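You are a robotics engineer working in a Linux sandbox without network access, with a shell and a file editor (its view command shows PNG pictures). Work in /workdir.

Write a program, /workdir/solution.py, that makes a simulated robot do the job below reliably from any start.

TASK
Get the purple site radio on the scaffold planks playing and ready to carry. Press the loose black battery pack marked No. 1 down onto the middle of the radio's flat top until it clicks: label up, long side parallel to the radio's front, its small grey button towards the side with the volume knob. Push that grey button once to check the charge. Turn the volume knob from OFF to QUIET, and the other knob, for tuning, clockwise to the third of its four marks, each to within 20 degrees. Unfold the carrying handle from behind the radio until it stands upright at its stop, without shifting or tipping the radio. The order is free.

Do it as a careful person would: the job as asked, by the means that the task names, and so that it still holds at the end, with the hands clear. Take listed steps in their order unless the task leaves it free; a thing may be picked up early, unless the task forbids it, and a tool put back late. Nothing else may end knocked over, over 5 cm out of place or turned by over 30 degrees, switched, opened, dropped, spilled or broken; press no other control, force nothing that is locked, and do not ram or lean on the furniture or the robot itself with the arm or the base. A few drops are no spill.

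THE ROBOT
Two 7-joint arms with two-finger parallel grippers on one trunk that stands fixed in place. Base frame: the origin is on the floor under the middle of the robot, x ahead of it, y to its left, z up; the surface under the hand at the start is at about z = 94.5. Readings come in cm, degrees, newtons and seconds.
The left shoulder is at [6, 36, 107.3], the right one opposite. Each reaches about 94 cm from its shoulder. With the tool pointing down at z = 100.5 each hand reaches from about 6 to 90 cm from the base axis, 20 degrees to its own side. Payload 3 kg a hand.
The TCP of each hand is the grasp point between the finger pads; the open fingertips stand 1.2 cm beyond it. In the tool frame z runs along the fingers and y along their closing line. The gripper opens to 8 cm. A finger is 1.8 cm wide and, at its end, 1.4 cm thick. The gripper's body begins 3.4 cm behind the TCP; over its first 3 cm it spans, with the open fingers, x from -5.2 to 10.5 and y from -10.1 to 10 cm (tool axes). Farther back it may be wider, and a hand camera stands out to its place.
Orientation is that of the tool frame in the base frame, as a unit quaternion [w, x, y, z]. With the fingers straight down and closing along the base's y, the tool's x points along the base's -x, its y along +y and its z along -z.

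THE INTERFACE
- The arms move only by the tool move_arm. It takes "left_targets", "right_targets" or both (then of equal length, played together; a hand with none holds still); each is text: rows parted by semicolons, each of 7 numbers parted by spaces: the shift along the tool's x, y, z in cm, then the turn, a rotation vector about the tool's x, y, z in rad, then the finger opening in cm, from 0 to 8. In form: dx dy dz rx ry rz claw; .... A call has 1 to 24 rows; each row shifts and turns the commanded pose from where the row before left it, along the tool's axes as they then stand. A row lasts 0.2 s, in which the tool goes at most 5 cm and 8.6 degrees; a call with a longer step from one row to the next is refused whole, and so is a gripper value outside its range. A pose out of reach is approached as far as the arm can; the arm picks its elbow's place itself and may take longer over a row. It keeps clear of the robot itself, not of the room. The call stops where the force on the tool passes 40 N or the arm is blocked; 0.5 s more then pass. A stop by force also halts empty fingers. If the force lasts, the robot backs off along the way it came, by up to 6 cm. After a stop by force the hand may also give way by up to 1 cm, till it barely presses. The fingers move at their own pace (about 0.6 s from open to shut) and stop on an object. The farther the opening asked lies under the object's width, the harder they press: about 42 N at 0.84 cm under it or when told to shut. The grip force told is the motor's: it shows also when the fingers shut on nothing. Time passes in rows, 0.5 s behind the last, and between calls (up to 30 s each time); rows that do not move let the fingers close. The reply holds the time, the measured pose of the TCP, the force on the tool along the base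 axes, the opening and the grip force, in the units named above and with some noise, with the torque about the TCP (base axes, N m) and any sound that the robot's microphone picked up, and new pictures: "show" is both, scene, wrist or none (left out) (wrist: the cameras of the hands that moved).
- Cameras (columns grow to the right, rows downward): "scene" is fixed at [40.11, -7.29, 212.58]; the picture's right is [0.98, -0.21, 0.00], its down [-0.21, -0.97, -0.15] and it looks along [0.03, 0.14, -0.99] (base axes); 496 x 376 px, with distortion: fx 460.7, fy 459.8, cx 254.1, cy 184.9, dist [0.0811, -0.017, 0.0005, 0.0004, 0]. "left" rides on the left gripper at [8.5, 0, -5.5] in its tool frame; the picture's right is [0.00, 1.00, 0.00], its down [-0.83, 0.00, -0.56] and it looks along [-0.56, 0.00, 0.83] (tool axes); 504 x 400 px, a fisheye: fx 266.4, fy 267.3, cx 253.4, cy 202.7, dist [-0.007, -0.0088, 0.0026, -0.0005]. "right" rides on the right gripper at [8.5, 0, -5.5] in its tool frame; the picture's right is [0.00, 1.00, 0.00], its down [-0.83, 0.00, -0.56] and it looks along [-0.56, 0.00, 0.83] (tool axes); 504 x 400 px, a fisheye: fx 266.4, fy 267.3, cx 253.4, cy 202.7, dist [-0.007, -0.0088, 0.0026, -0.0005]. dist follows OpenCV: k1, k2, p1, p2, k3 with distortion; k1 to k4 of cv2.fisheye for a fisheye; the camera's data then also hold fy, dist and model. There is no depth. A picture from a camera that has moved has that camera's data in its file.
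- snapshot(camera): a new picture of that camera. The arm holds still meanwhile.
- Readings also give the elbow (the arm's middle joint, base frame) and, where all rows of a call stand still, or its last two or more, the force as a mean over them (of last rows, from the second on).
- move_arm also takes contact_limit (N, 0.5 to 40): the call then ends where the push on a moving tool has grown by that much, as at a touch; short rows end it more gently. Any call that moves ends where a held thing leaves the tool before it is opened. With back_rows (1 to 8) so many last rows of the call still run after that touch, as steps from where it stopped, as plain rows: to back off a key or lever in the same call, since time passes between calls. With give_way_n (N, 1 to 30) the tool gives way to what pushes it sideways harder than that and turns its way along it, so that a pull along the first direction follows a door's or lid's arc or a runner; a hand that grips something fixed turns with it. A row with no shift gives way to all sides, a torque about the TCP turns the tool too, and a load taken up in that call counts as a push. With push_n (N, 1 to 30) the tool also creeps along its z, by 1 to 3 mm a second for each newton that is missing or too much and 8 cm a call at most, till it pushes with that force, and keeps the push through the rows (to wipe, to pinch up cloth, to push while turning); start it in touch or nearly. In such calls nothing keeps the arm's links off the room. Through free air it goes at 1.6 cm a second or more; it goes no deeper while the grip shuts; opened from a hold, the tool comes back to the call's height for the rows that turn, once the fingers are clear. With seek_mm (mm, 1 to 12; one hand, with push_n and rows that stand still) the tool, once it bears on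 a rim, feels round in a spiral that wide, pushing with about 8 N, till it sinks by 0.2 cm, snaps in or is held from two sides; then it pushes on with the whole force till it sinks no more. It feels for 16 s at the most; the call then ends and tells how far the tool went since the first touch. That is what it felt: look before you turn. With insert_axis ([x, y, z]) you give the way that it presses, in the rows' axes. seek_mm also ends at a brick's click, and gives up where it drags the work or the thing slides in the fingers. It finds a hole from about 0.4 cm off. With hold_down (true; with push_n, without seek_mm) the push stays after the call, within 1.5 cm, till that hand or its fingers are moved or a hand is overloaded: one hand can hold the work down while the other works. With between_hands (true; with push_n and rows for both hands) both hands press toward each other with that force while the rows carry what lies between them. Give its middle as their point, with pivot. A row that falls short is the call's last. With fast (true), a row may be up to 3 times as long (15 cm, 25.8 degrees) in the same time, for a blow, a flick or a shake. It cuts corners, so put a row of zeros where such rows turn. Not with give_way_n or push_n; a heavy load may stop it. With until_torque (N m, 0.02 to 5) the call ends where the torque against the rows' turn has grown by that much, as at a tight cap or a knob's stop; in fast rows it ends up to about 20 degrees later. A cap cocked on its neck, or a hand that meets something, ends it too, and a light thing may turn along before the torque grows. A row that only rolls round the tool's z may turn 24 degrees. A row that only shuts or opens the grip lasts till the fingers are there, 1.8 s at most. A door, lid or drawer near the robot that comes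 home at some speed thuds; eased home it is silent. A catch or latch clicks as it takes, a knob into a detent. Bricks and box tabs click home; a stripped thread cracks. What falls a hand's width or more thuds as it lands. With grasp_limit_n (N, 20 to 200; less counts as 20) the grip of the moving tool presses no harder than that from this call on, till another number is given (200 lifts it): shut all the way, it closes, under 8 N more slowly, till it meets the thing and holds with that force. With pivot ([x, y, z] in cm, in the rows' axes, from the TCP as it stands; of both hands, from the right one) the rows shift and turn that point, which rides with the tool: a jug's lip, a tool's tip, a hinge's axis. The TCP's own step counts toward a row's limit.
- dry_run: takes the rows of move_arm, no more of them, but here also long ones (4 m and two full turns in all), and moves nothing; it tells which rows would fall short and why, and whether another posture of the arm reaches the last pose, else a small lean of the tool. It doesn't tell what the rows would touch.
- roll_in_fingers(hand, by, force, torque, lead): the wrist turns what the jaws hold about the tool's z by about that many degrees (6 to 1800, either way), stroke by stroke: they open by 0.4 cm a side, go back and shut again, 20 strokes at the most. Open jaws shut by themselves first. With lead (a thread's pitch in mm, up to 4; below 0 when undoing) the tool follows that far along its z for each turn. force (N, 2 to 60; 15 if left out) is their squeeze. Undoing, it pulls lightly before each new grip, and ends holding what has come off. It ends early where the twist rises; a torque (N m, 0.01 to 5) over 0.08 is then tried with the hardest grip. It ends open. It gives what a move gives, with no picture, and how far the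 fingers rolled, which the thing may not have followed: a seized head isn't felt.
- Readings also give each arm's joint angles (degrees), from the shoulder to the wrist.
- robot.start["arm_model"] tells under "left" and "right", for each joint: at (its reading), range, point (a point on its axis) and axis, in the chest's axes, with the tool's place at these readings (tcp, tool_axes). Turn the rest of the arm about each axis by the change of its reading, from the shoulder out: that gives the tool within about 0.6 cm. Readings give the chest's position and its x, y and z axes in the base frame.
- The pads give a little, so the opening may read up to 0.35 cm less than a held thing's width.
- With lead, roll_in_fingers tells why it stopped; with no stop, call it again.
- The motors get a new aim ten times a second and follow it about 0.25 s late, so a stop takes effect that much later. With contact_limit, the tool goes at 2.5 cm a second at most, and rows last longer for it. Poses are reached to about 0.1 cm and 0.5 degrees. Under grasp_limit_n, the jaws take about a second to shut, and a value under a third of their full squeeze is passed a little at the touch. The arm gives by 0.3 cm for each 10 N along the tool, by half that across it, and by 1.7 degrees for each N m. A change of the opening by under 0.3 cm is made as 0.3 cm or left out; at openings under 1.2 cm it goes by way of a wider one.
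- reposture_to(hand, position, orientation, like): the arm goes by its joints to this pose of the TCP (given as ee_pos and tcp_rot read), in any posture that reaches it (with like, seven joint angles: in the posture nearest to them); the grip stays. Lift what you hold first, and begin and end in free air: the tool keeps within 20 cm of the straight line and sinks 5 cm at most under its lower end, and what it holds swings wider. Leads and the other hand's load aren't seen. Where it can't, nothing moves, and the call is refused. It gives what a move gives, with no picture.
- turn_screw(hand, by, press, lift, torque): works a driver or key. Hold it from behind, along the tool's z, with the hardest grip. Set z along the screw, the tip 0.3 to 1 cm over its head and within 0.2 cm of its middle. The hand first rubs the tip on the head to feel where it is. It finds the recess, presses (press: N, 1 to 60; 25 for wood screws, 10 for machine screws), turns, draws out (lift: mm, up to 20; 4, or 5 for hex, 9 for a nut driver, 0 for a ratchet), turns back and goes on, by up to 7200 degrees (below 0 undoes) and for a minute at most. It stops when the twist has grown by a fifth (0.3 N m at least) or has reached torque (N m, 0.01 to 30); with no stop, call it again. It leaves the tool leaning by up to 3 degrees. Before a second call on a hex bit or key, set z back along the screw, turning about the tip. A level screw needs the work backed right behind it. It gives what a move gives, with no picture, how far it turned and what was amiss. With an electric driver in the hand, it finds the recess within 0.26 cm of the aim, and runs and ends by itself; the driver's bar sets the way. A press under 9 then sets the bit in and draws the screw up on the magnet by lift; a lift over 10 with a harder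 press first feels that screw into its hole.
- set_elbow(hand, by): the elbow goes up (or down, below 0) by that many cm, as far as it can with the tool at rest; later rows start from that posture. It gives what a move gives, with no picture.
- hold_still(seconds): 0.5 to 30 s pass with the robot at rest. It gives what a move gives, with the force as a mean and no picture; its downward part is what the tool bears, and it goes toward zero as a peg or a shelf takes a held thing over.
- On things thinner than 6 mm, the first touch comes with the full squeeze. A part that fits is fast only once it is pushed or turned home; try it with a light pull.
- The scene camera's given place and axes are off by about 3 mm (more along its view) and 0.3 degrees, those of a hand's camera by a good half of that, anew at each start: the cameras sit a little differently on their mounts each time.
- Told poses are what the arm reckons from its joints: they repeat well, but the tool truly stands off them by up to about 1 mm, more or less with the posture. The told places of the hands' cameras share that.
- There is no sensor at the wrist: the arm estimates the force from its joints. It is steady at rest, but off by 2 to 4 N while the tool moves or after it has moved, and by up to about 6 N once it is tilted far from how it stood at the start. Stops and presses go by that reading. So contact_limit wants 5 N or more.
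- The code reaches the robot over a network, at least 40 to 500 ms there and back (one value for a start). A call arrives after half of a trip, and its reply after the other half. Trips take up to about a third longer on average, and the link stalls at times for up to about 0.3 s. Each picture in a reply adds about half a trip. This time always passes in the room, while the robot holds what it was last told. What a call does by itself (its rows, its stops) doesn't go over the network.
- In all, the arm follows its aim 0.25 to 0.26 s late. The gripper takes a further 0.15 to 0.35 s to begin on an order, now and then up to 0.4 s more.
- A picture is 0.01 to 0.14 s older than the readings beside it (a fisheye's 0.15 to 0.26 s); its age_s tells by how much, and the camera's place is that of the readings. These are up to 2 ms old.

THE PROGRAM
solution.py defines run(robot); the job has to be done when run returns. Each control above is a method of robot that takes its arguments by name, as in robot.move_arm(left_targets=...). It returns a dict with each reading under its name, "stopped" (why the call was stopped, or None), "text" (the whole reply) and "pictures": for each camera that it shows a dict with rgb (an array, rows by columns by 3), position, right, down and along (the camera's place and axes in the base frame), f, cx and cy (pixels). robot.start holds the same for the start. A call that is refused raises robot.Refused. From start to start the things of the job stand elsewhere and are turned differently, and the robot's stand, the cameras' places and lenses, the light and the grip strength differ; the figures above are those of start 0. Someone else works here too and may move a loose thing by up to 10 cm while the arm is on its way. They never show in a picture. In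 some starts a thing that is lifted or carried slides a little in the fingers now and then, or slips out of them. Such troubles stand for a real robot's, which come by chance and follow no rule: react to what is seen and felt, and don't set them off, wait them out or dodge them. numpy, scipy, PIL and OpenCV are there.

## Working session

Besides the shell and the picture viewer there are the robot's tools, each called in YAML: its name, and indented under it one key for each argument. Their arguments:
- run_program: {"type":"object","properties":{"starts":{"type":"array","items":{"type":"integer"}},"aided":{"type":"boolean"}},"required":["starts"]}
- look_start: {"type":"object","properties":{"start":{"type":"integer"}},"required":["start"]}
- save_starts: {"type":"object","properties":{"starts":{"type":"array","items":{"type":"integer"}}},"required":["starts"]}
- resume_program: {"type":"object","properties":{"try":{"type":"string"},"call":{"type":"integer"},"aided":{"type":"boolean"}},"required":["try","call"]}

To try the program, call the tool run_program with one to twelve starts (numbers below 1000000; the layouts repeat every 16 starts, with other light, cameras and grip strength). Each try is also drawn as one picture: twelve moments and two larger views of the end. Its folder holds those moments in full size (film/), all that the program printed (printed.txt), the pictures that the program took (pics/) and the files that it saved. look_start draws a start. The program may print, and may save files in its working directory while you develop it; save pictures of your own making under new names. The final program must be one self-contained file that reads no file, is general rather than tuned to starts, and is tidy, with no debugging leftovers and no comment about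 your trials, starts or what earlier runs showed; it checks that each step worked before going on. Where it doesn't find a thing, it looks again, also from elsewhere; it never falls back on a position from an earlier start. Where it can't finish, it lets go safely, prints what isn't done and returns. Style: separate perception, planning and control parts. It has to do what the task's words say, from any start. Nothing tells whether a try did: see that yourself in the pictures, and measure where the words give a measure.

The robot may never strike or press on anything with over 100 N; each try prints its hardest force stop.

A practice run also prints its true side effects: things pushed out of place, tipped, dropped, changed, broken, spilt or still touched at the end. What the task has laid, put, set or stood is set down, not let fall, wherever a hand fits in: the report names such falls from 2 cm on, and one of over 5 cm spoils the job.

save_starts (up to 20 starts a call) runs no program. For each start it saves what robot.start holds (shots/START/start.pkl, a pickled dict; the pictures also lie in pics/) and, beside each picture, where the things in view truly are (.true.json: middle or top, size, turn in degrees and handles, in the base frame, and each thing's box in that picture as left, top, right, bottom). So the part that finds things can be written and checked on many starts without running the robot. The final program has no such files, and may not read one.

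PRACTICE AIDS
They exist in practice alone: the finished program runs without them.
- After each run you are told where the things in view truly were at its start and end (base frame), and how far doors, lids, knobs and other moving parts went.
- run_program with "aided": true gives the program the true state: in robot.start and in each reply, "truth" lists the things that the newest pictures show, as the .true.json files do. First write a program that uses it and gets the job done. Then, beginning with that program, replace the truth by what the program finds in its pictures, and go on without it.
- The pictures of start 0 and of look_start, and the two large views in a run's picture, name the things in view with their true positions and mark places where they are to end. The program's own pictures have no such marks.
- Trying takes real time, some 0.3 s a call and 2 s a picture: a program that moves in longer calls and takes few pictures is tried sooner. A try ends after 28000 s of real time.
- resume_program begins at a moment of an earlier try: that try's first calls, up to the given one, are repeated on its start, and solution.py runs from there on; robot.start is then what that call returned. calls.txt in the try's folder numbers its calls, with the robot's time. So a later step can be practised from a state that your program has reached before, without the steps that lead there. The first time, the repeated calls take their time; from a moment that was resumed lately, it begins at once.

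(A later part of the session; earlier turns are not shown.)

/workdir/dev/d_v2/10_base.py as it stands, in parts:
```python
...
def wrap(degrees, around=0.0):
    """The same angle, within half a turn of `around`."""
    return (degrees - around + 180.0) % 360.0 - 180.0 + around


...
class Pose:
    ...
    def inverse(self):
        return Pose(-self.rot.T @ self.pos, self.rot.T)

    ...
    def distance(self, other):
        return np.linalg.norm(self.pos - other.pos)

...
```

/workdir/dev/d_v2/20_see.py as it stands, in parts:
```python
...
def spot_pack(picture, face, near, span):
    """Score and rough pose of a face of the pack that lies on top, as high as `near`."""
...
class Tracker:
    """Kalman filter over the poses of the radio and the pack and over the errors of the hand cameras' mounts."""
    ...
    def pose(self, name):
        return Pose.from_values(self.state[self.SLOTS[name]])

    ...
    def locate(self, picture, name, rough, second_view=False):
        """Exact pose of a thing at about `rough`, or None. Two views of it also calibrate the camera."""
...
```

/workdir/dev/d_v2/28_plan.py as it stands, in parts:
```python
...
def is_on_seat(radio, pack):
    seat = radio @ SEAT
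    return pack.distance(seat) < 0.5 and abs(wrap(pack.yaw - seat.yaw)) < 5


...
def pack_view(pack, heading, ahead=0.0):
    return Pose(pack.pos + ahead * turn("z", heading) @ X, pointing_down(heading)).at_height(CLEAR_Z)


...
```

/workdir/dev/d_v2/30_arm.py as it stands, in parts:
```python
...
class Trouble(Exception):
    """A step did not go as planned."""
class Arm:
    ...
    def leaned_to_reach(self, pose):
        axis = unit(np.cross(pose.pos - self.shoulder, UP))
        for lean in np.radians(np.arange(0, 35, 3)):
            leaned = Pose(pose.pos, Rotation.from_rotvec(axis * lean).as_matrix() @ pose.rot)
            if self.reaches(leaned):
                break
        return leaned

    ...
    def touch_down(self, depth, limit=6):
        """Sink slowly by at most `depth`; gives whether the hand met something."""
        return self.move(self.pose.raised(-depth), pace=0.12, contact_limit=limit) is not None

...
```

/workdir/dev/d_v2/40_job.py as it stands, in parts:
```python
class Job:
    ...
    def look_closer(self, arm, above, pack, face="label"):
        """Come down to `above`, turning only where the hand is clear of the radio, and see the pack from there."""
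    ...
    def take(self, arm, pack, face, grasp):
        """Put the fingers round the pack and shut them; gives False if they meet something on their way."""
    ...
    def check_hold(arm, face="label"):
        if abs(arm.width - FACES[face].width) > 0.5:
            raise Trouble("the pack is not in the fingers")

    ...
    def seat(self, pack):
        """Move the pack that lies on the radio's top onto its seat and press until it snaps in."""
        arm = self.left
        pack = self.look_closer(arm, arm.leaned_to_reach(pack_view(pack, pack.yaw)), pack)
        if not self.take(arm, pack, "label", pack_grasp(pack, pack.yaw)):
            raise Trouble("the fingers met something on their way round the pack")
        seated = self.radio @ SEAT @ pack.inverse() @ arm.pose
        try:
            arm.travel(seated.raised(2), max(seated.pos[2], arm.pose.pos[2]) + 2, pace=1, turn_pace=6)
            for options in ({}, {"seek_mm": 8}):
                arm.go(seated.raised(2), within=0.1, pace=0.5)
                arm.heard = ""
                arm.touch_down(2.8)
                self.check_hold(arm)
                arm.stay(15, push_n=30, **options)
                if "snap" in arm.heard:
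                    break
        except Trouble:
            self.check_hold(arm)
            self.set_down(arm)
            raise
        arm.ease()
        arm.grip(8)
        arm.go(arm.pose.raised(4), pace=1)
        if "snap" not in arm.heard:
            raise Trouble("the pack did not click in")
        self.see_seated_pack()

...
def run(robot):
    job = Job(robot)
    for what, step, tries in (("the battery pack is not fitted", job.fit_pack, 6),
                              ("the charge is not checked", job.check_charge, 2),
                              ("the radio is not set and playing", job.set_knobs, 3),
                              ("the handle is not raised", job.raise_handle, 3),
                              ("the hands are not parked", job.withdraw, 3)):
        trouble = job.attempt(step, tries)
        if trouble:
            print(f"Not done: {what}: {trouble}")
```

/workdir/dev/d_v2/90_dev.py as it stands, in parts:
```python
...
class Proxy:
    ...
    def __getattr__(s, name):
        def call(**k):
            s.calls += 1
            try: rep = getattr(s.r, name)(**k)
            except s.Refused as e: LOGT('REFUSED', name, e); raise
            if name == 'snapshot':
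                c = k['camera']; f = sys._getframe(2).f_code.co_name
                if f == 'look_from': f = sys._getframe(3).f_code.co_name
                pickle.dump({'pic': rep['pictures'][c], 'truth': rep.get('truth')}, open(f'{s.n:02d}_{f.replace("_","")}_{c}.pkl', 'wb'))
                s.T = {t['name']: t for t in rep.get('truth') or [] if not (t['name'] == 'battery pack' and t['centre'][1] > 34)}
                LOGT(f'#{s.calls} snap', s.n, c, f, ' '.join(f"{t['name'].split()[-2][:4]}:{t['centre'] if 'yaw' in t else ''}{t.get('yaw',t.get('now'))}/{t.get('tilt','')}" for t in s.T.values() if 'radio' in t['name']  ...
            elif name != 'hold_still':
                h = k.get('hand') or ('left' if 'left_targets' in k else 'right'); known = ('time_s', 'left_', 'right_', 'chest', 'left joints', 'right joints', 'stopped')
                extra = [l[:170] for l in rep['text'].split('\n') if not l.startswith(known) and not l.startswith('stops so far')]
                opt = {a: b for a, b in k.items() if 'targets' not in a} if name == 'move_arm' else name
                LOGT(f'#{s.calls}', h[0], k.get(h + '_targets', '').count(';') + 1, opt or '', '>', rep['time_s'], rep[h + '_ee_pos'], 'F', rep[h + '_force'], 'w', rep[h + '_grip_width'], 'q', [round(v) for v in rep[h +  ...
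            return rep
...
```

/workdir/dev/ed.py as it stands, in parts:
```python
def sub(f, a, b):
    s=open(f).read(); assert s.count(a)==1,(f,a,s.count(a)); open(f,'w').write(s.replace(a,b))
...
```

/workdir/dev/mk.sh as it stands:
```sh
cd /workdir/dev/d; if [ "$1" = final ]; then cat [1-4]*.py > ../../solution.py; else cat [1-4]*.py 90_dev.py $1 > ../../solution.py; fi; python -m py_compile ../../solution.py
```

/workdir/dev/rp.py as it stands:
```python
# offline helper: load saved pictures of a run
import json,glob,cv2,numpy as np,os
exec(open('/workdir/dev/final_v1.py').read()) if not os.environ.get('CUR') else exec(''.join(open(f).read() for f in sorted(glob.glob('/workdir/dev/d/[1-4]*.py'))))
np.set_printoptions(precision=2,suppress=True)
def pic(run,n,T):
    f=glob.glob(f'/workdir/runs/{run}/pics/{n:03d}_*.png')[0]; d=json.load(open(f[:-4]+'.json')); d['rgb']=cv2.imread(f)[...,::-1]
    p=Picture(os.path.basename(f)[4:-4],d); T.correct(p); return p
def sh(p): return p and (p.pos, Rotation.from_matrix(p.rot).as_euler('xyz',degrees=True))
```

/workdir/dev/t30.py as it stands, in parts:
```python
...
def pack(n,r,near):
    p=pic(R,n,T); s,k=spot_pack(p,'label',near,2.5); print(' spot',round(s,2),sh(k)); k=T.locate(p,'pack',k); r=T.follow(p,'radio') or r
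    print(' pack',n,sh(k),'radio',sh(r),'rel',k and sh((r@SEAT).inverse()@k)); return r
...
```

View /tmp/a.png

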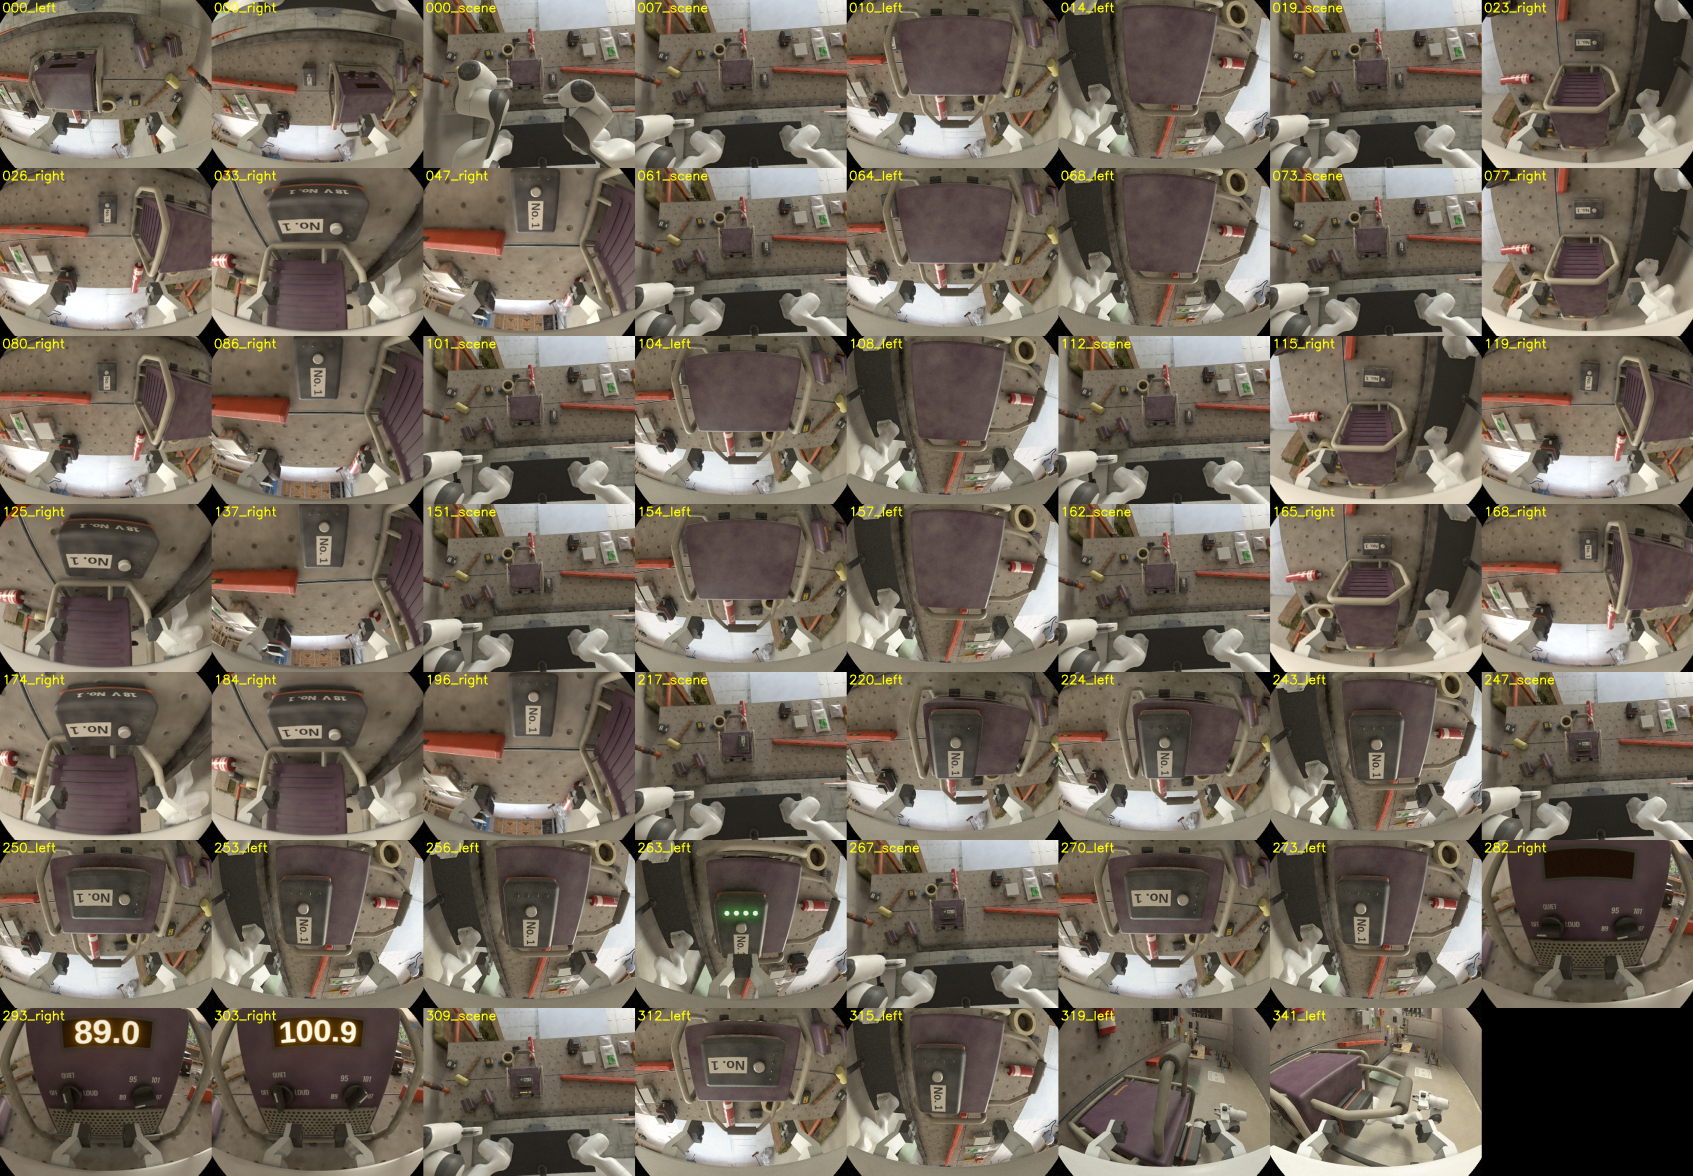

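View /tmp/b.png

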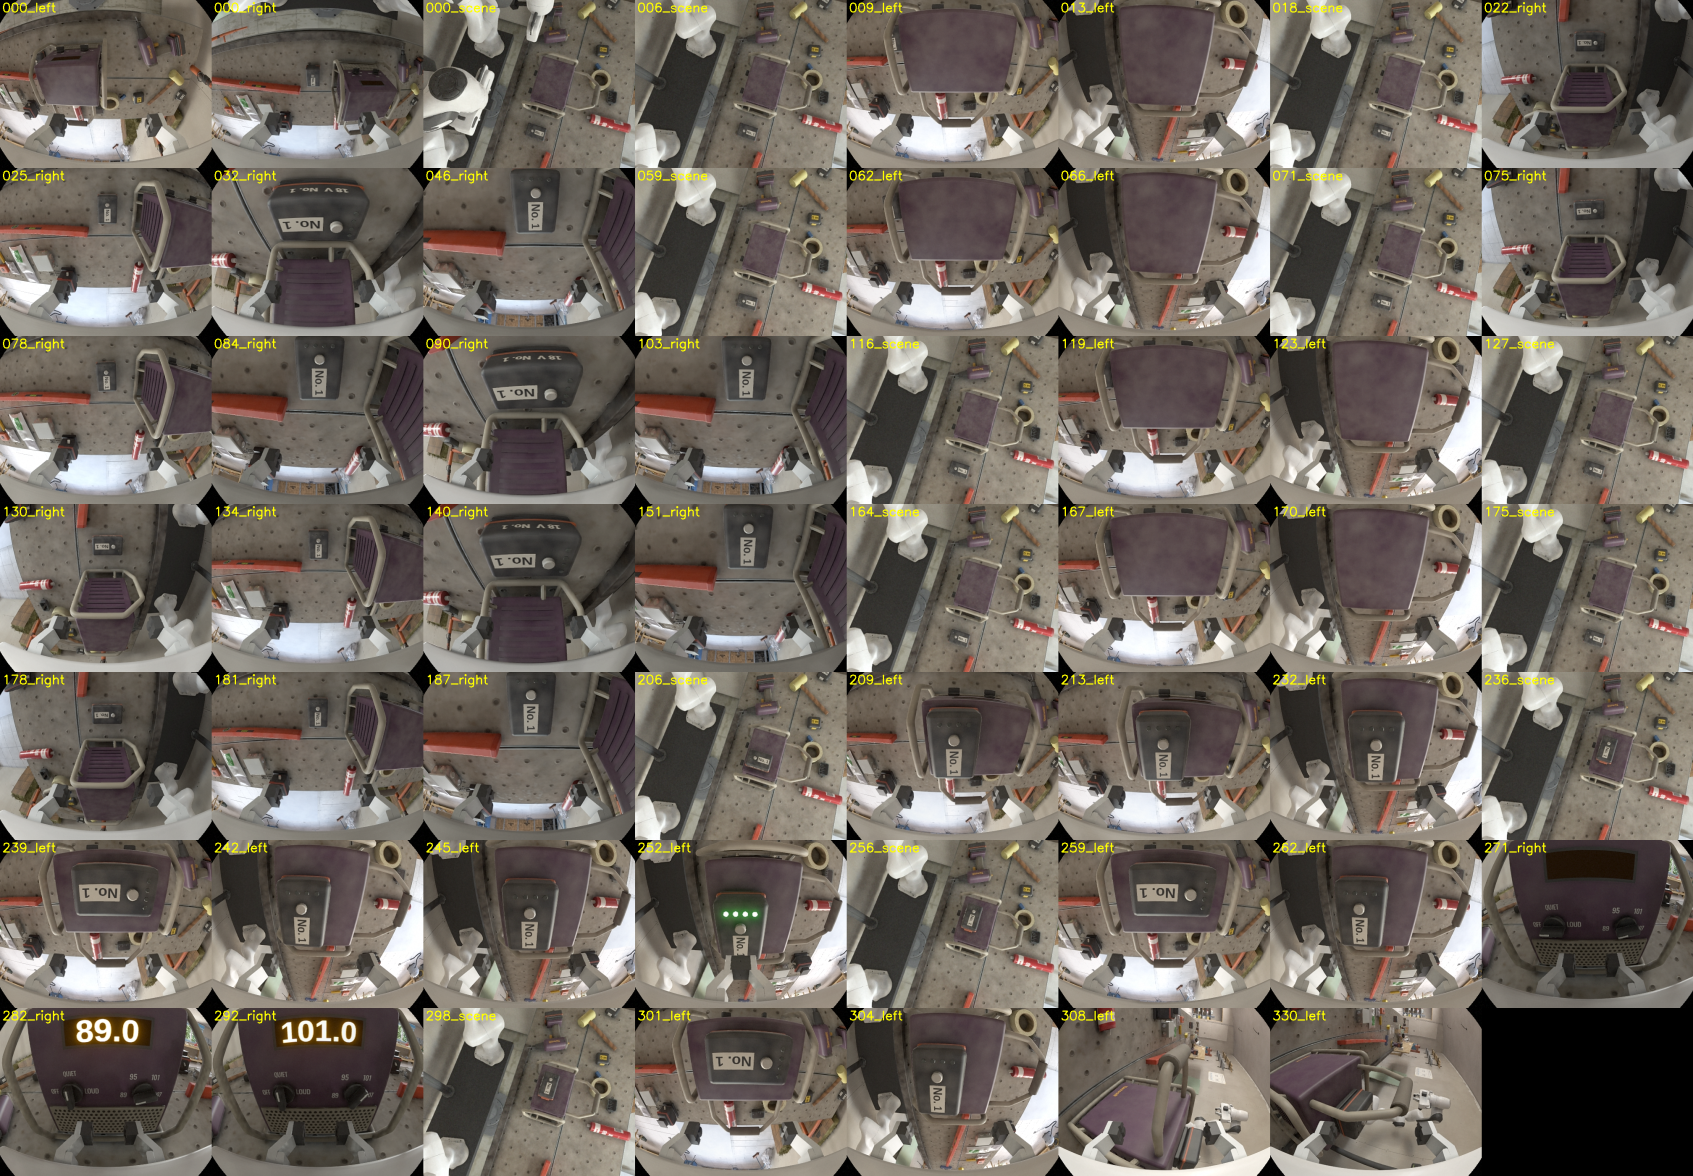

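```bash
cd /workdir/dev; for r in 040_start1008 040_start1001; do awk '{printf "%s:%s:%s ", $1, $2, substr($4,1,1)}' ../runs/$r/calls.txt | cut -c1-2300; echo; echo; done; cat > ../solution.py <<'EOF'
import numpy as np
def run(robot):
    s=robot.start
    print('\n'.join(l for l in s['text'].split('\n') if not l.startswith(('left','chest','right_joint','right_elbow'))))
    r=robot.snapshot(camera='right'); r=robot.snapshot(camera='scene')
    for t in r['truth']:
        if 'batt' in t['name'] or 'site' in t['name']: print(t)
EOF
```

```text
1:2.4:m 2:4.2:r 3:6.9:m 4:8.2:r 5:9.4:h 6:9.5:s 7:13.2:m 8:14.3:h 9:14.5:s 10:17.8:m 11:19.0:h 12:19.1:s 13:22.6:m 14:24.0:r 15:25.1:h 16:25.3:s 17:29.2:m 18:30.4:h 19:30.5:s 20:34.1:m 21:35.2:h 22:35.4:s 23:39.0:m 24:42.5:m 25:43.7:m 26:44.8:h 27:45.0:s 28:49.6:m 29:52.1:m 30:53.6:m 31:55.6:m 32:57.2:m 33:61.9:m 34:64.7:m 35:65.9:m 36:67.0:h 37:67.2:s 38:68.6:m 39:72.0:m 40:73.8:m 41:75.2:m 42:76.8:m 43:78.0:m 44:79.2:m 45:83.0:m 46:84.2:r 47:85.4:h 48:85.5:s 49:89.2:m 50:90.3:h 51:90.4:s 52:93.8:m 53:94.9:h 54:95.0:s 55:98.5:m 56:100.0:r 57:101.1:h 58:101.2:s 59:106.0:m 60:107.1:h 61:107.2:s 62:110.9:m 63:112.0:h 64:112.1:s 65:113.8:m 66:116.6:m 67:117.8:m 68:119.0:h 69:119.1:s 70:120.7:m 71:121.5:m 72:124.9:m 73:126.7:m 74:128.1:m 75:131.5:m 76:132.7:m 77:133.9:m 78:137.3:m 79:138.7:r 80:139.9:h 81:140.0:s 82:143.6:m 83:144.7:h 84:144.9:s 85:148.2:m 86:149.4:h 87:149.5:s 88:153.0:m 89:154.4:r 90:155.6:h 91:155.7:s 92:160.6:m 93:161.8:h 94:161.9:s 95:165.5:m 96:166.7:h 97:166.8:s 98:170.4:m 99:173.8:m 100:175.1:m 101:176.2:h 102:176.4:s 103:180.8:m 104:183.3:m 105:184.8:m 106:186.6:m 107:188.2:m 108:192.9:m 109:195.7:m 110:196.9:m 111:198.1:h 112:198.2:s 113:199.6:m 114:200.4:m 115:203.9:m 116:205.6:m 117:207.0:m 118:210.5:m 119:211.7:m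 120:212.9:m 121:216.3:m 122:217.7:r 123:218.8:h 124:218.9:s 125:222.6:m 126:223.7:h 127:223.8:s 128:227.2:m 129:228.3:h 130:228.5:s 131:232.0:m 132:233.4:r 133:234.5:h 134:234.8:s 135:239.8:m 136:241.0:h 137:241.1:s 138:244.8:m 139:245.9:h 140:246.0:s 141:249.7:m 142:253.1:m 143:254.3:m 144:255.4:h 145:255.6:s 146:260.0:m 147:262.3:m 148:263.7:m 149:266.8:m 150:268.4:m 151:269.7:m 152:271.0:m 153:272.1:h 154:272.2:s 155:276.9:m 156:279.4:m 157:280.8:m 158:283.1:m 159:284.7:m 160:289.3:m 161:292.2:m 162:293.4:m 163:294.5:h 164:294.7:s 165:296.1:m 166:299.6:m 167:301.3:m 168:302.5:m 169:306.9:m 170:312.4:m 171:314.0:m 172:315.4:m 173:316.6:m 174:317.5:m 175:318.7:m 176:320.5:m 177:322.1:m 178:323.6:m 179:324.8:m 180:328.0:m 181:329.4:r 182:330.5:h 183:330.6:s 184:334.9:m 185:336.1:h 186:336.2:s 187:337.2:m 188:338.5:m 189:339.6:h 190:339.8:s 191:341.0:m 192:344.5:m 193:346.2:m 194:350.8:m 195:351.7:m 196:355.6:m 197:359.2:m 198:360.4:m 199:361.7:m 200:362.9:m 201:363.7:m 202:364.9:m 203:367.0:m 204:368.6:m 205:370.1:m 206:371.2


1:2.2:m 2:4.0:r 3:6.7:m 4:7.8:h 5:8.0:s 6:11.8:m 7:12.9:h 8:13.2:s 9:16.6:m 10:17.7:h 11:17.9:s 12:21.4:m 13:22.9:r 14:24.0:h 15:24.2:s 16:28.3:m 17:29.5:h 18:29.6:s 19:33.3:m 20:34.5:h 21:34.7:s 22:38.5:m 23:41.9:m 24:43.2:m 25:44.4:h 26:44.5:s 27:49.2:m 28:51.8:m 29:53.2:m 30:55.3:m 31:57.1:m 32:61.8:m 33:64.7:m 34:65.9:m 35:67.1:h 36:67.3:s 37:68.8:m 38:72.2:m 39:74.0:m 40:75.3:m 41:77.2:m 42:78.7:m 43:80.0:m 44:83.6:m 45:84.8:h 46:85.0:s 47:88.7:m 48:89.8:h 49:90.0:s 50:93.4:m 51:94.5:h 52:94.7:s 53:98.3:m 54:99.7:r 55:100.9:h 56:101.1:s 57:106.2:m 58:107.3:h 59:107.5:s 60:111.2:m 61:112.4:h 62:112.6:s 63:114.3:m 64:117.2:m 65:118.5:m 66:119.7:h 67:119.8:s 68:124.1:m 69:127.6:m 70:128.9:m 71:130.0:h 72:130.2:s 73:134.9:m 74:137.4:m 75:138.9:m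 76:140.4:m 77:142.1:m 78:146.7:m 79:149.6:m 80:150.9:m 81:152.1:h 82:152.2:s 83:153.8:m 84:157.2:m 85:158.5:m 86:159.8:m 87:161.3:m 88:162.6:m 89:163.9:m 90:167.7:m 91:169.2:r 92:170.4:h 93:170.6:s 94:174.3:m 95:175.5:h 96:175.6:s 97:179.0:m 98:180.2:h 99:180.4:s 100:183.7:m 101:185.2:r 102:186.3:h 103:186.5:s 104:191.4:m 105:192.5:h 106:192.7:s 107:196.4:m 108:197.5:h 109:197.7:s 110:201.4:m 111:204.8:m 112:206.1:m 113:207.3:h 114:207.4:s 115:211.9:m 116:214.6:m 117:216.1:m 118:217.5:m 119:219.2:m 120:223.9:m 121:226.8:m 122:228.0:m 123:229.2:h 124:229.4:s 125:230.9:m 126:234.4:m 127:236.2:m 128:237.7:m 129:239.6:m 130:240.9:m 131:242.4:m 132:246.0:m 133:247.3:r 134:248.5:h 135:248.7:s 136:252.4:m 137:253.6:h 138:253.7:s 139:257.1:m 140:258.3:h 141:258.5:s 142:261.9:m 143:263.3:r 144:264.5:h 145:264.7:s 146:270.0:m 147:271.1:h 148:271.3:s 149:275.0:m 150:276.2:h 151:276.3:s 152:278.0:m 153:280.9:m 154:282.1:m 155:283.3:h 156:283.5:s 157:285.0:m 158:288.5:m 159:290.1:m 160:291.4:m 161:295.8:m 162:301.3:m 163:303.1:m 164:304.6:m 165:305.9:m 166:307.7:m 167:309.4:m 168:311.0:m 169:312.5:m 170:315.6:m 171:317.1:r 172:318.2:h 173:318.4:s 174:322.5:m 175:323.7:h 176:323.8:s 177:325.1:m 178:326.6:m 179:327.8:h 180:327.9:s 181:329.2:m 182:332.7:m 183:334.5:m 184:339.2:m 185:340.1:m 186:344.3:m 187:348.0:m 188:349.3:m 189:350.7:m 190:352.0:m 191:352.9:m 192:354.1:m 193:355.8:m 194:357.5:m 195:359.0:m 196:360.2:h 197:360.3:s 198:364.1:m 199:365.7:r 200:366.9:h 201:367.3:s 202:371.0:m 203:372.1:h 204:372.4:s 205:375.8:m 206:376
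```

resume_program:
  try: "040_start1008"
  call: 42
  aided: true

```text
start 1008: the program ran to its end; ended at 77 s after 2 calls; force stops 0; side effects: none; picture: runs/043_start1008/film.png
truly, at the start (base frame, cm): site radio middle [54.3, 11.0, 108.3], turned -90.0 degrees; radio volume knob middle [46.2, 16.0, 108.0], turned to 0.0 degrees (shut 0.0, open 180.0); radio tuning knob middle [46.2, 6.0, 108.0], turned to 0.0 degrees (shut 0.0, open 210.0); radio carrying handle middle [73.9, 11.0, 118.8], turned to -0.0 degrees (shut 0.0, open 90.0)
truly, at the end (base frame, cm): site radio middle [54.3, 11.0, 108.3], turned -90.0 degrees; battery gauge button middle [50.9, -14.4, 100.7], slid to -0.0 (shut 0.0, open 0.3); radio volume knob middle [46.2, 16.0, 108.0], turned to 0.0 degrees (shut 0.0, open 180.0); radio tuning knob middle [46.2, 6.0, 108.0], turned to 0.0 degrees (shut 0.0, open 210.0); radio carrying handle middle [73.9, 11.0, 118.8], turned to -0.0 degrees (shut 0.0, open 90.0); battery pack middle [52.9, -14.4, 97.4], turned 1.0 degrees; laser pendulum switch middle [83.7, -33.4, 100.9], turned to -0.0 degrees (shut 0.0, open 60.0); screw gun bit middle [33.2, 37.8, 98.2], turned to -0.2 degrees (shut 0.0, open 360.0); laser level middle [90.0, -35.5, 101.1], turned 0.0 degrees; junction box middle [78.5, -47.7, 97.1], turned 3.0 degrees
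truly, parts that move: radio volume knob turns from 0 (shut) to 180 (open) degrees: 0 at the start, 0 to 0 on the way, 0 at the end; radio tuning knob turns from 0 (shut) to 210 (open) degrees: 0 at the start, 0 to 0 on the way, 0 at the end; radio carrying handle turns from 0 (shut) to 90 (open) degrees: -0 at the start, -0 to -0 on the way, -0 at the end; screw gun bit turns from 0 (shut) to 360 (open) degrees: -0.2 at the start, -0.2 to -0.2 on the way, -0.2 at the end; battery gauge button slides from 0 (shut) to 3 (open) mm: -0 at the start, -0 to -0 on the way, -0 at the end; laser pendulum switch turns from 0 (shut) to 60 (open) degrees: -0 at the start, -0 to -0 on the way, -0 at the end
time_s: 76.8
right_ee_pos: [53.06, -14.42, 111.35]
right_tcp_rot: [0.091, -0.014, 0.996, 0.004]
right_force: [-1.2, -0.2, 1.2]
right_torque: [-0.06, -0.02, -0.07]
right_grip_width: 0.0
right_finger_force: 20.4
right joints allow a turn about the tool's z of: [90.0, -270.0]
heard: click
stopped in row 4 (right hand): the held thing left the tool; the commanded pose is now the measured one
{'name': 'site radio', 'centre': [54.3, 11.0, 108.3], 'size': [27.2, 22.3, 28.0], 'yaw': -90.0, 'tilt': 0, 'foot_top_z': [94.3, 122.3]}
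{'name': 'battery gauge button', 'centre': [50.9, -14.4, 100.7], 'moves': 'slides', 'axis': [0.0, 0.0, -1.0], 'now': -0.0, 'shut_open': [0.0, 0.3]}
{'name': 'battery pack', 'centre': [52.9, -14.4, 97.4], 'size': [11.2, 7.2, 5.8], 'yaw': 1.0, 'tilt': 0, 'foot_top_z': [94.5, 100.3]}
```

resume_program:
  try: "040_start1008"
  call: 75
  aided: true

```text
start 1008: the program ran to its end; ended at 133 s after 2 calls; force stops 1, the hardest at 42 N; side effects: battery tipped; picture: runs/044_start1008/film.png
truly, at the start (base frame, cm): site radio middle [54.3, 11.0, 108.3], turned -90.0 degrees; radio volume knob middle [46.2, 16.0, 108.0], turned to 0.0 degrees (shut 0.0, open 180.0); radio tuning knob middle [46.2, 6.0, 108.0], turned to 0.0 degrees (shut 0.0, open 210.0); radio carrying handle middle [73.9, 11.0, 118.8], turned to -0.0 degrees (shut 0.0, open 90.0)
truly, at the end (base frame, cm): site radio middle [54.4, 11.5, 108.3], turned -92.0 degrees; radio volume knob middle [46.4, 16.8, 107.9], turned to 0.0 degrees (shut 0.0, open 180.0); radio tuning knob middle [46.1, 6.8, 107.9], turned to 0.0 degrees (shut 0.0, open 210.0); radio carrying handle middle [73.9, 10.9, 118.9], turned to -0.0 degrees (shut 0.0, open 90.0); battery pack middle [48.9, -19.2, 98.1], turned -35.0 degrees; screw gun bit middle [33.2, 37.8, 98.2], turned to -0.2 degrees (shut 0.0, open 360.0)
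truly, parts that move: radio volume knob turns from 0 (shut) to 180 (open) degrees: 0 at the start, 0 to 0 on the way, 0 at the end; radio tuning knob turns from 0 (shut) to 210 (open) degrees: 0 at the start, 0 to 0 on the way, 0 at the end; radio carrying handle turns from 0 (shut) to 90 (open) degrees: -0 at the start, -0 to -0 on the way, -0 at the end; battery gauge button slides from 0 (shut) to 3 (open) mm: -0 at the start, -0 to -0 on the way, -0 at the end; screw gun bit turns from 0 (shut) to 360 (open) degrees: -0.2 at the start, -0.2 to -0.2 on the way, -0.2 at the end
time_s: 132.4
right_ee_pos: [54.08, 6.23, 132.02]
right_tcp_rot: [0.086, -0.007, 0.996, -0.005]
right_force: [0.7, -0.3, 0.5]
right_torque: [-0.11, 0.23, 0.0]
right_grip_width: 0.0
right_finger_force: 19.5
right joints allow a turn about the tool's z of: [90.0, -250.0]
stops so far: 1, the hardest at 42 N
{'name': 'site radio', 'centre': [54.4, 11.5, 108.3], 'size': [27.2, 22.3, 28.0], 'yaw': -92.0, 'tilt': 0, 'foot_top_z': [94.2, 122.3]}
{'name': 'battery pack', 'centre': [48.9, -19.2, 98.1], 'size': [11.2, 7.2, 5.8], 'yaw': -35.0, 'tilt': 90, 'foot_top_z': [94.5, 101.7]}
```

resume_program:
  try: "040_start1008"
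  call: 74
  aided: true

```text
start 1008: the program ran to its end; ended at 128 s after 2 calls; force stops 0; side effects: battery tipped; battery on the floor; picture: runs/045_start1008/film.png
truly, at the start (base frame, cm): site radio middle [54.3, 11.0, 108.3], turned -90.0 degrees; radio volume knob middle [46.2, 16.0, 108.0], turned to 0.0 degrees (shut 0.0, open 180.0); radio tuning knob middle [46.2, 6.0, 108.0], turned to 0.0 degrees (shut 0.0, open 210.0); radio carrying handle middle [73.9, 11.0, 118.8], turned to -0.0 degrees (shut 0.0, open 90.0)
truly, at the end (base frame, cm): site radio middle [54.3, 11.0, 108.3], turned -90.0 degrees; radio volume knob middle [46.2, 16.0, 108.0], turned to 0.0 degrees (shut 0.0, open 180.0); radio tuning knob middle [46.2, 6.0, 108.0], turned to 0.0 degrees (shut 0.0, open 210.0); radio carrying handle middle [73.9, 11.0, 118.8], turned to -0.0 degrees (shut 0.0, open 90.0); steel straightedge middle [32.0, -60.0, 96.2], turned 0.0 degrees; spirit level middle [58.0, -60.7, 97.4], turned -97.0 degrees; screw gun bit middle [33.2, 37.8, 98.2], turned to -0.1 degrees (shut 0.0, open 360.0)
truly, parts that move: radio volume knob turns from 0 (shut) to 180 (open) degrees: 0 at the start, 0 to 0 on the way, 0 at the end; radio tuning knob turns from 0 (shut) to 210 (open) degrees: 0 at the start, 0 to 0 on the way, 0 at the end; radio carrying handle turns from 0 (shut) to 90 (open) degrees: -0 at the start, -0 to -0 on the way, -0 at the end; battery gauge button slides from 0 (shut) to 3 (open) mm: -0 at the start, -0 to -0 on the way, -0 at the end; screw gun bit turns from 0 (shut) to 360 (open) degrees: -0.2 at the start, -0.2 to -0.1 on the way, -0.1 at the end
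time_s: 127.3
right_ee_pos: [25.18, -44.18, 115.82]
right_tcp_rot: [0.063, 0.703, 0.705, -0.067]
right_force: [0.7, -1.5, -0.4]
right_torque: [0.04, 0.2, -0.19]
right_grip_width: 0.0
right_finger_force: 16.7
right joints allow a turn about the tool's z of: [100.0, -350.0]
hardest press of base, trunk or arm so far: 56 N
stops so far: 3
{'name': 'site radio', 'centre': [54.3, 11.0, 108.3], 'size': [27.2, 22.3, 28.0], 'yaw': -90.0, 'tilt': 0, 'foot_top_z': [94.3, 122.3]}
```

```bash
cd /workdir/dev; for r in $(ls ../runs | grep -E '^0(2[3-9]|3[0-9]|41)_'); do f=../runs/$r/log.txt; [ -f $f ] || continue; n=$(grep -c "grasp_limit_n': 200" $f); [ $n -gt 0 ] || continue; echo "$r grips=$n $(grep 'left the' $f | sed -E 's/^#[0-9]+ (.) ([0-9]+).*> [0-9.]+ (\[[^]]*\]).*row ([0-9]+).*/\1 r\4of\2 \3/' | tr '\n' ';')"; done
```

```text
024_start104 grips=1 r r14of18 [47.51, -17.84, 130.84];TROUBLE the right hand did not get where it was sent (stopped in row 14 (right hand): the held thing left the tool; the commanded pose is now the measured one);
024_start106 grips=3 r r4of4 [47.85, -8.51, 101.72];TROUBLE the right hand did not get where it was sent (stopped in row 4 (right hand): the held thing left the tool; the commanded pose is now the measured one);
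025_start200 grips=2 
025_start201 grips=2 
025_start202 grips=2 
025_start203 grips=3 
025_start204 grips=2 
025_start206 grips=2 
025_start207 grips=2 
026_start208 grips=2 
026_start209 grips=2 
026_start210 grips=2 
026_start211 grips=1 
026_start212 grips=3 
026_start213 grips=1 
026_start214 grips=1 
026_start215 grips=1 
026_start216 grips=1 
026_start217 grips=1 
026_start220 grips=1 
026_start221 grips=1 
028_start212 grips=3 
029_start215 grips=4 
031_start220 grips=9 r r4of6 [45.52, -17.11, 106.99];TROUBLE the right hand did not get where it was sent (stopped in row 4 (right hand): the held thing left the tool; the commanded pose is now the measured one);
032_start217 grips=1 
033_start208 grips=1 
034_start220 grips=12 
038_start227 grips=2 
038_start232 grips=2 
038_start234 grips=2 
038_start237 grips=2 
039_start234 grips=2 
039_start237 grips=2 
039_start240 grips=2 
039_start248 grips=2 
041_start1005 grips=2 
041_start1008 grips=2 
```

```bash
cd /workdir/dev; cat > t31.py <<'EOF'
from rp import *
import sys
for R,ns in (('040_start1008',(26,33,47,80,86,119,125,137,168,174,184,196)),('040_start1001',(25,32,46,78,84,90,103,134,140,151,181,187))):
    T=Tracker(); k=np.array([53,-14,100.3]); print(R)
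    for n in ns:
        p=pic(R,n,T); s,q=spot_pack(p,'label',k,12); l=T.locate(p,'pack',q); print(n,round(s,2),sh(l or q))
EOF
python t31.py; ls ../runs/040_start1008/film
```

```text
040_start1008
26 0.86 (array([ 52.9 , -13.07, 100.31]), array([-0.  , -0.  , -0.05]))
33 0.85 (array([ 52.97, -12.96, 100.29]), array([-0.  , -0.  ,  0.11]))
47 0.81 (array([ 53.06, -14.4 , 100.27]), array([0.  , 0.01, 1.51]))
80 0.85 (array([ 52.82, -14.47, 100.32]), array([-0.  , -0.  ,  0.75]))
86 0.81 (array([ 52.95, -14.4 , 100.26]), array([0.  , 0.01, 0.76]))
119 0.86 (array([ 52.47, -13.77, 100.31]), array([ 0.  , -0.  , -4.19]))
125 0.86 (array([ 52.48, -13.71, 100.31]), array([-0.02, -0.01, -4.  ]))
137 0.81 (array([ 52.63, -14.6 , 100.28]), array([-0.  ,  0.  , -3.39]))
168 0.86 (array([ 52.93,  -9.12, 100.31]), array([-0.  , -0.  ,  0.69]))
174 0.85 (array([ 52.95,  -9.07, 100.32]), array([-0.01, -0.01,  0.44]))
184 0.84 (array([ 53.04, -12.49, 100.31]), array([-0.02, -0.01,  0.67]))
196 0.82 (array([ 53.33, -14.82, 100.27]), array([-0.  ,  0.01,  0.5 ]))
040_start1001
25 0.85 (array([ 52.82, -12.91, 100.3 ]), array([-0.  ,  0.  ,  0.07]))
32 0.83 (array([ 52.81, -12.85, 100.25]), array([-0.01, -0.  ,  0.14]))
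46 0.8 (array([ 53.17, -14.26, 100.23]), array([-0.  ,  0.01,  0.84]))
78 0.86 (array([ 53.03, -13.99, 100.31]), array([ 0.  , -0.  ,  3.01]))
84 0.81 (array([ 53.15, -13.91, 100.25]), array([-0.  ,  0.01,  2.62]))
90 0.84 (array([ 52.88, -13.97, 100.29]), array([-0.02, -0.01,  2.83]))
103 0.82 (array([ 53.16, -14.4 , 100.25]), array([-0.  ,  0.01,  2.81]))
134 0.85 (array([ 53.15, -13.7 , 100.31]), array([-0.  , -0.  , -0.08]))
140 0.85 (array([ 52.94, -13.74, 100.31]), array([-0.02, -0.01,  0.15]))
151 0.81 (array([ 53.28, -14.09, 100.27]), array([0.  , 0.  , 0.23]))
181 0.86 (array([ 53.34, -13.88, 100.31]), array([-0.  , -0.  , -0.09]))
187 0.81 (array([ 53.43, -13.84, 100.25]), array([-0.  ,  0.01,  0.08]))
00_0s.png
01_30s.png
02_67s.png
03_86s.png
04_121s.png
05_166s.png
06_219s.png
07_295s.png
08_378s.png
09_430s.png
10_484s.png
11_547s.png
```

View /workdir/runs/040_start1008/film.png

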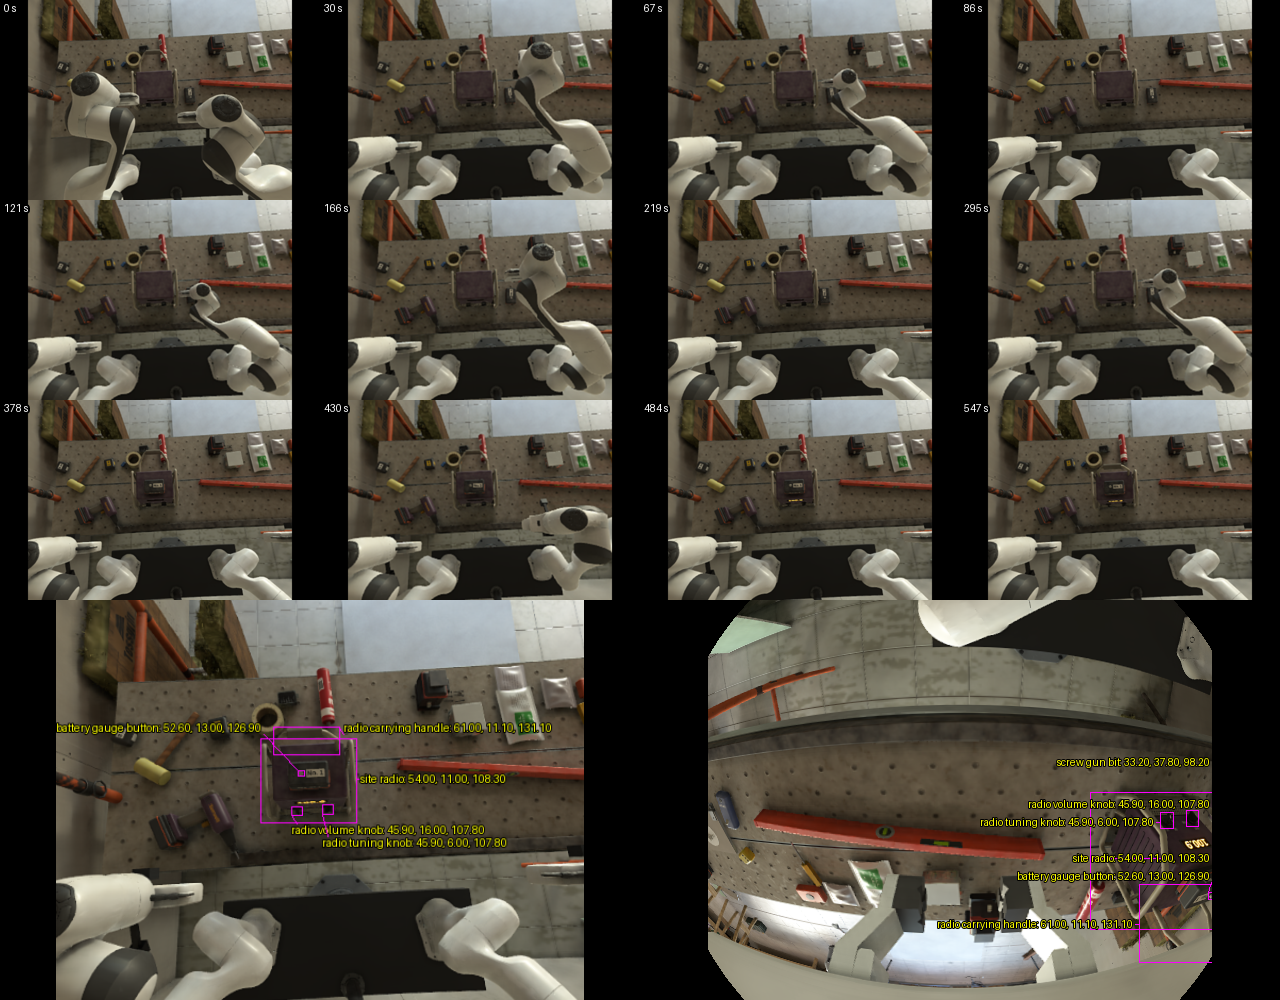

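```bash
cd /workdir/dev/d; cat > /tmp/e.py <<'EOF'
exec(open('../ed.py').read())
sub('28_plan.py','pack.distance(seat) < 0.5 and abs(wrap(pack.yaw - seat.yaw)) < 5','pack.distance(seat) < 0.7 and abs(wrap(pack.yaw - seat.yaw)) < 8')
sub('40_job.py','''        pack = self.look_closer(arm, arm.leaned_to_reach(pack_view(pack, pack.yaw)), pack)
        if not self.take(''','''        pack = self.look_closer(arm, arm.leaned_to_reach(pack_view(pack, pack.yaw)), pack)
        if "snap" in arm.heard and is_on_seat(self.radio, pack):
            return
        if not self.take(''')
sub('40_job.py','''        seated = self.radio @ SEAT @ pack.inverse() @ arm.pose
''','''        seated, gripped_width = self.radio @ SEAT @ pack.inverse() @ arm.pose, arm.width
        arm.heard = ""
''')
sub('40_job.py','''                arm.heard = ""
                arm.touch_down(2.8)
                self.check_hold(arm)
''','''                arm.touch_down(2.8)
                if arm.pose.distance(seated) > 0.7 or abs(arm.width - gripped_width) > 0.1:
                    raise Trouble("the pack has slid in the fingers")
''')
sub('40_job.py','job.fit_pack, 6)','job.fit_pack, 12)')
sub('90_dev.py',"'w', rep[h + '_grip_width'],","'w', rep[h + '_grip_width'], 'g', rep[h + '_finger_force'],")
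EOF
python /tmp/e.py; cd ..; sh mk.sh
```

```text
(no output)
```

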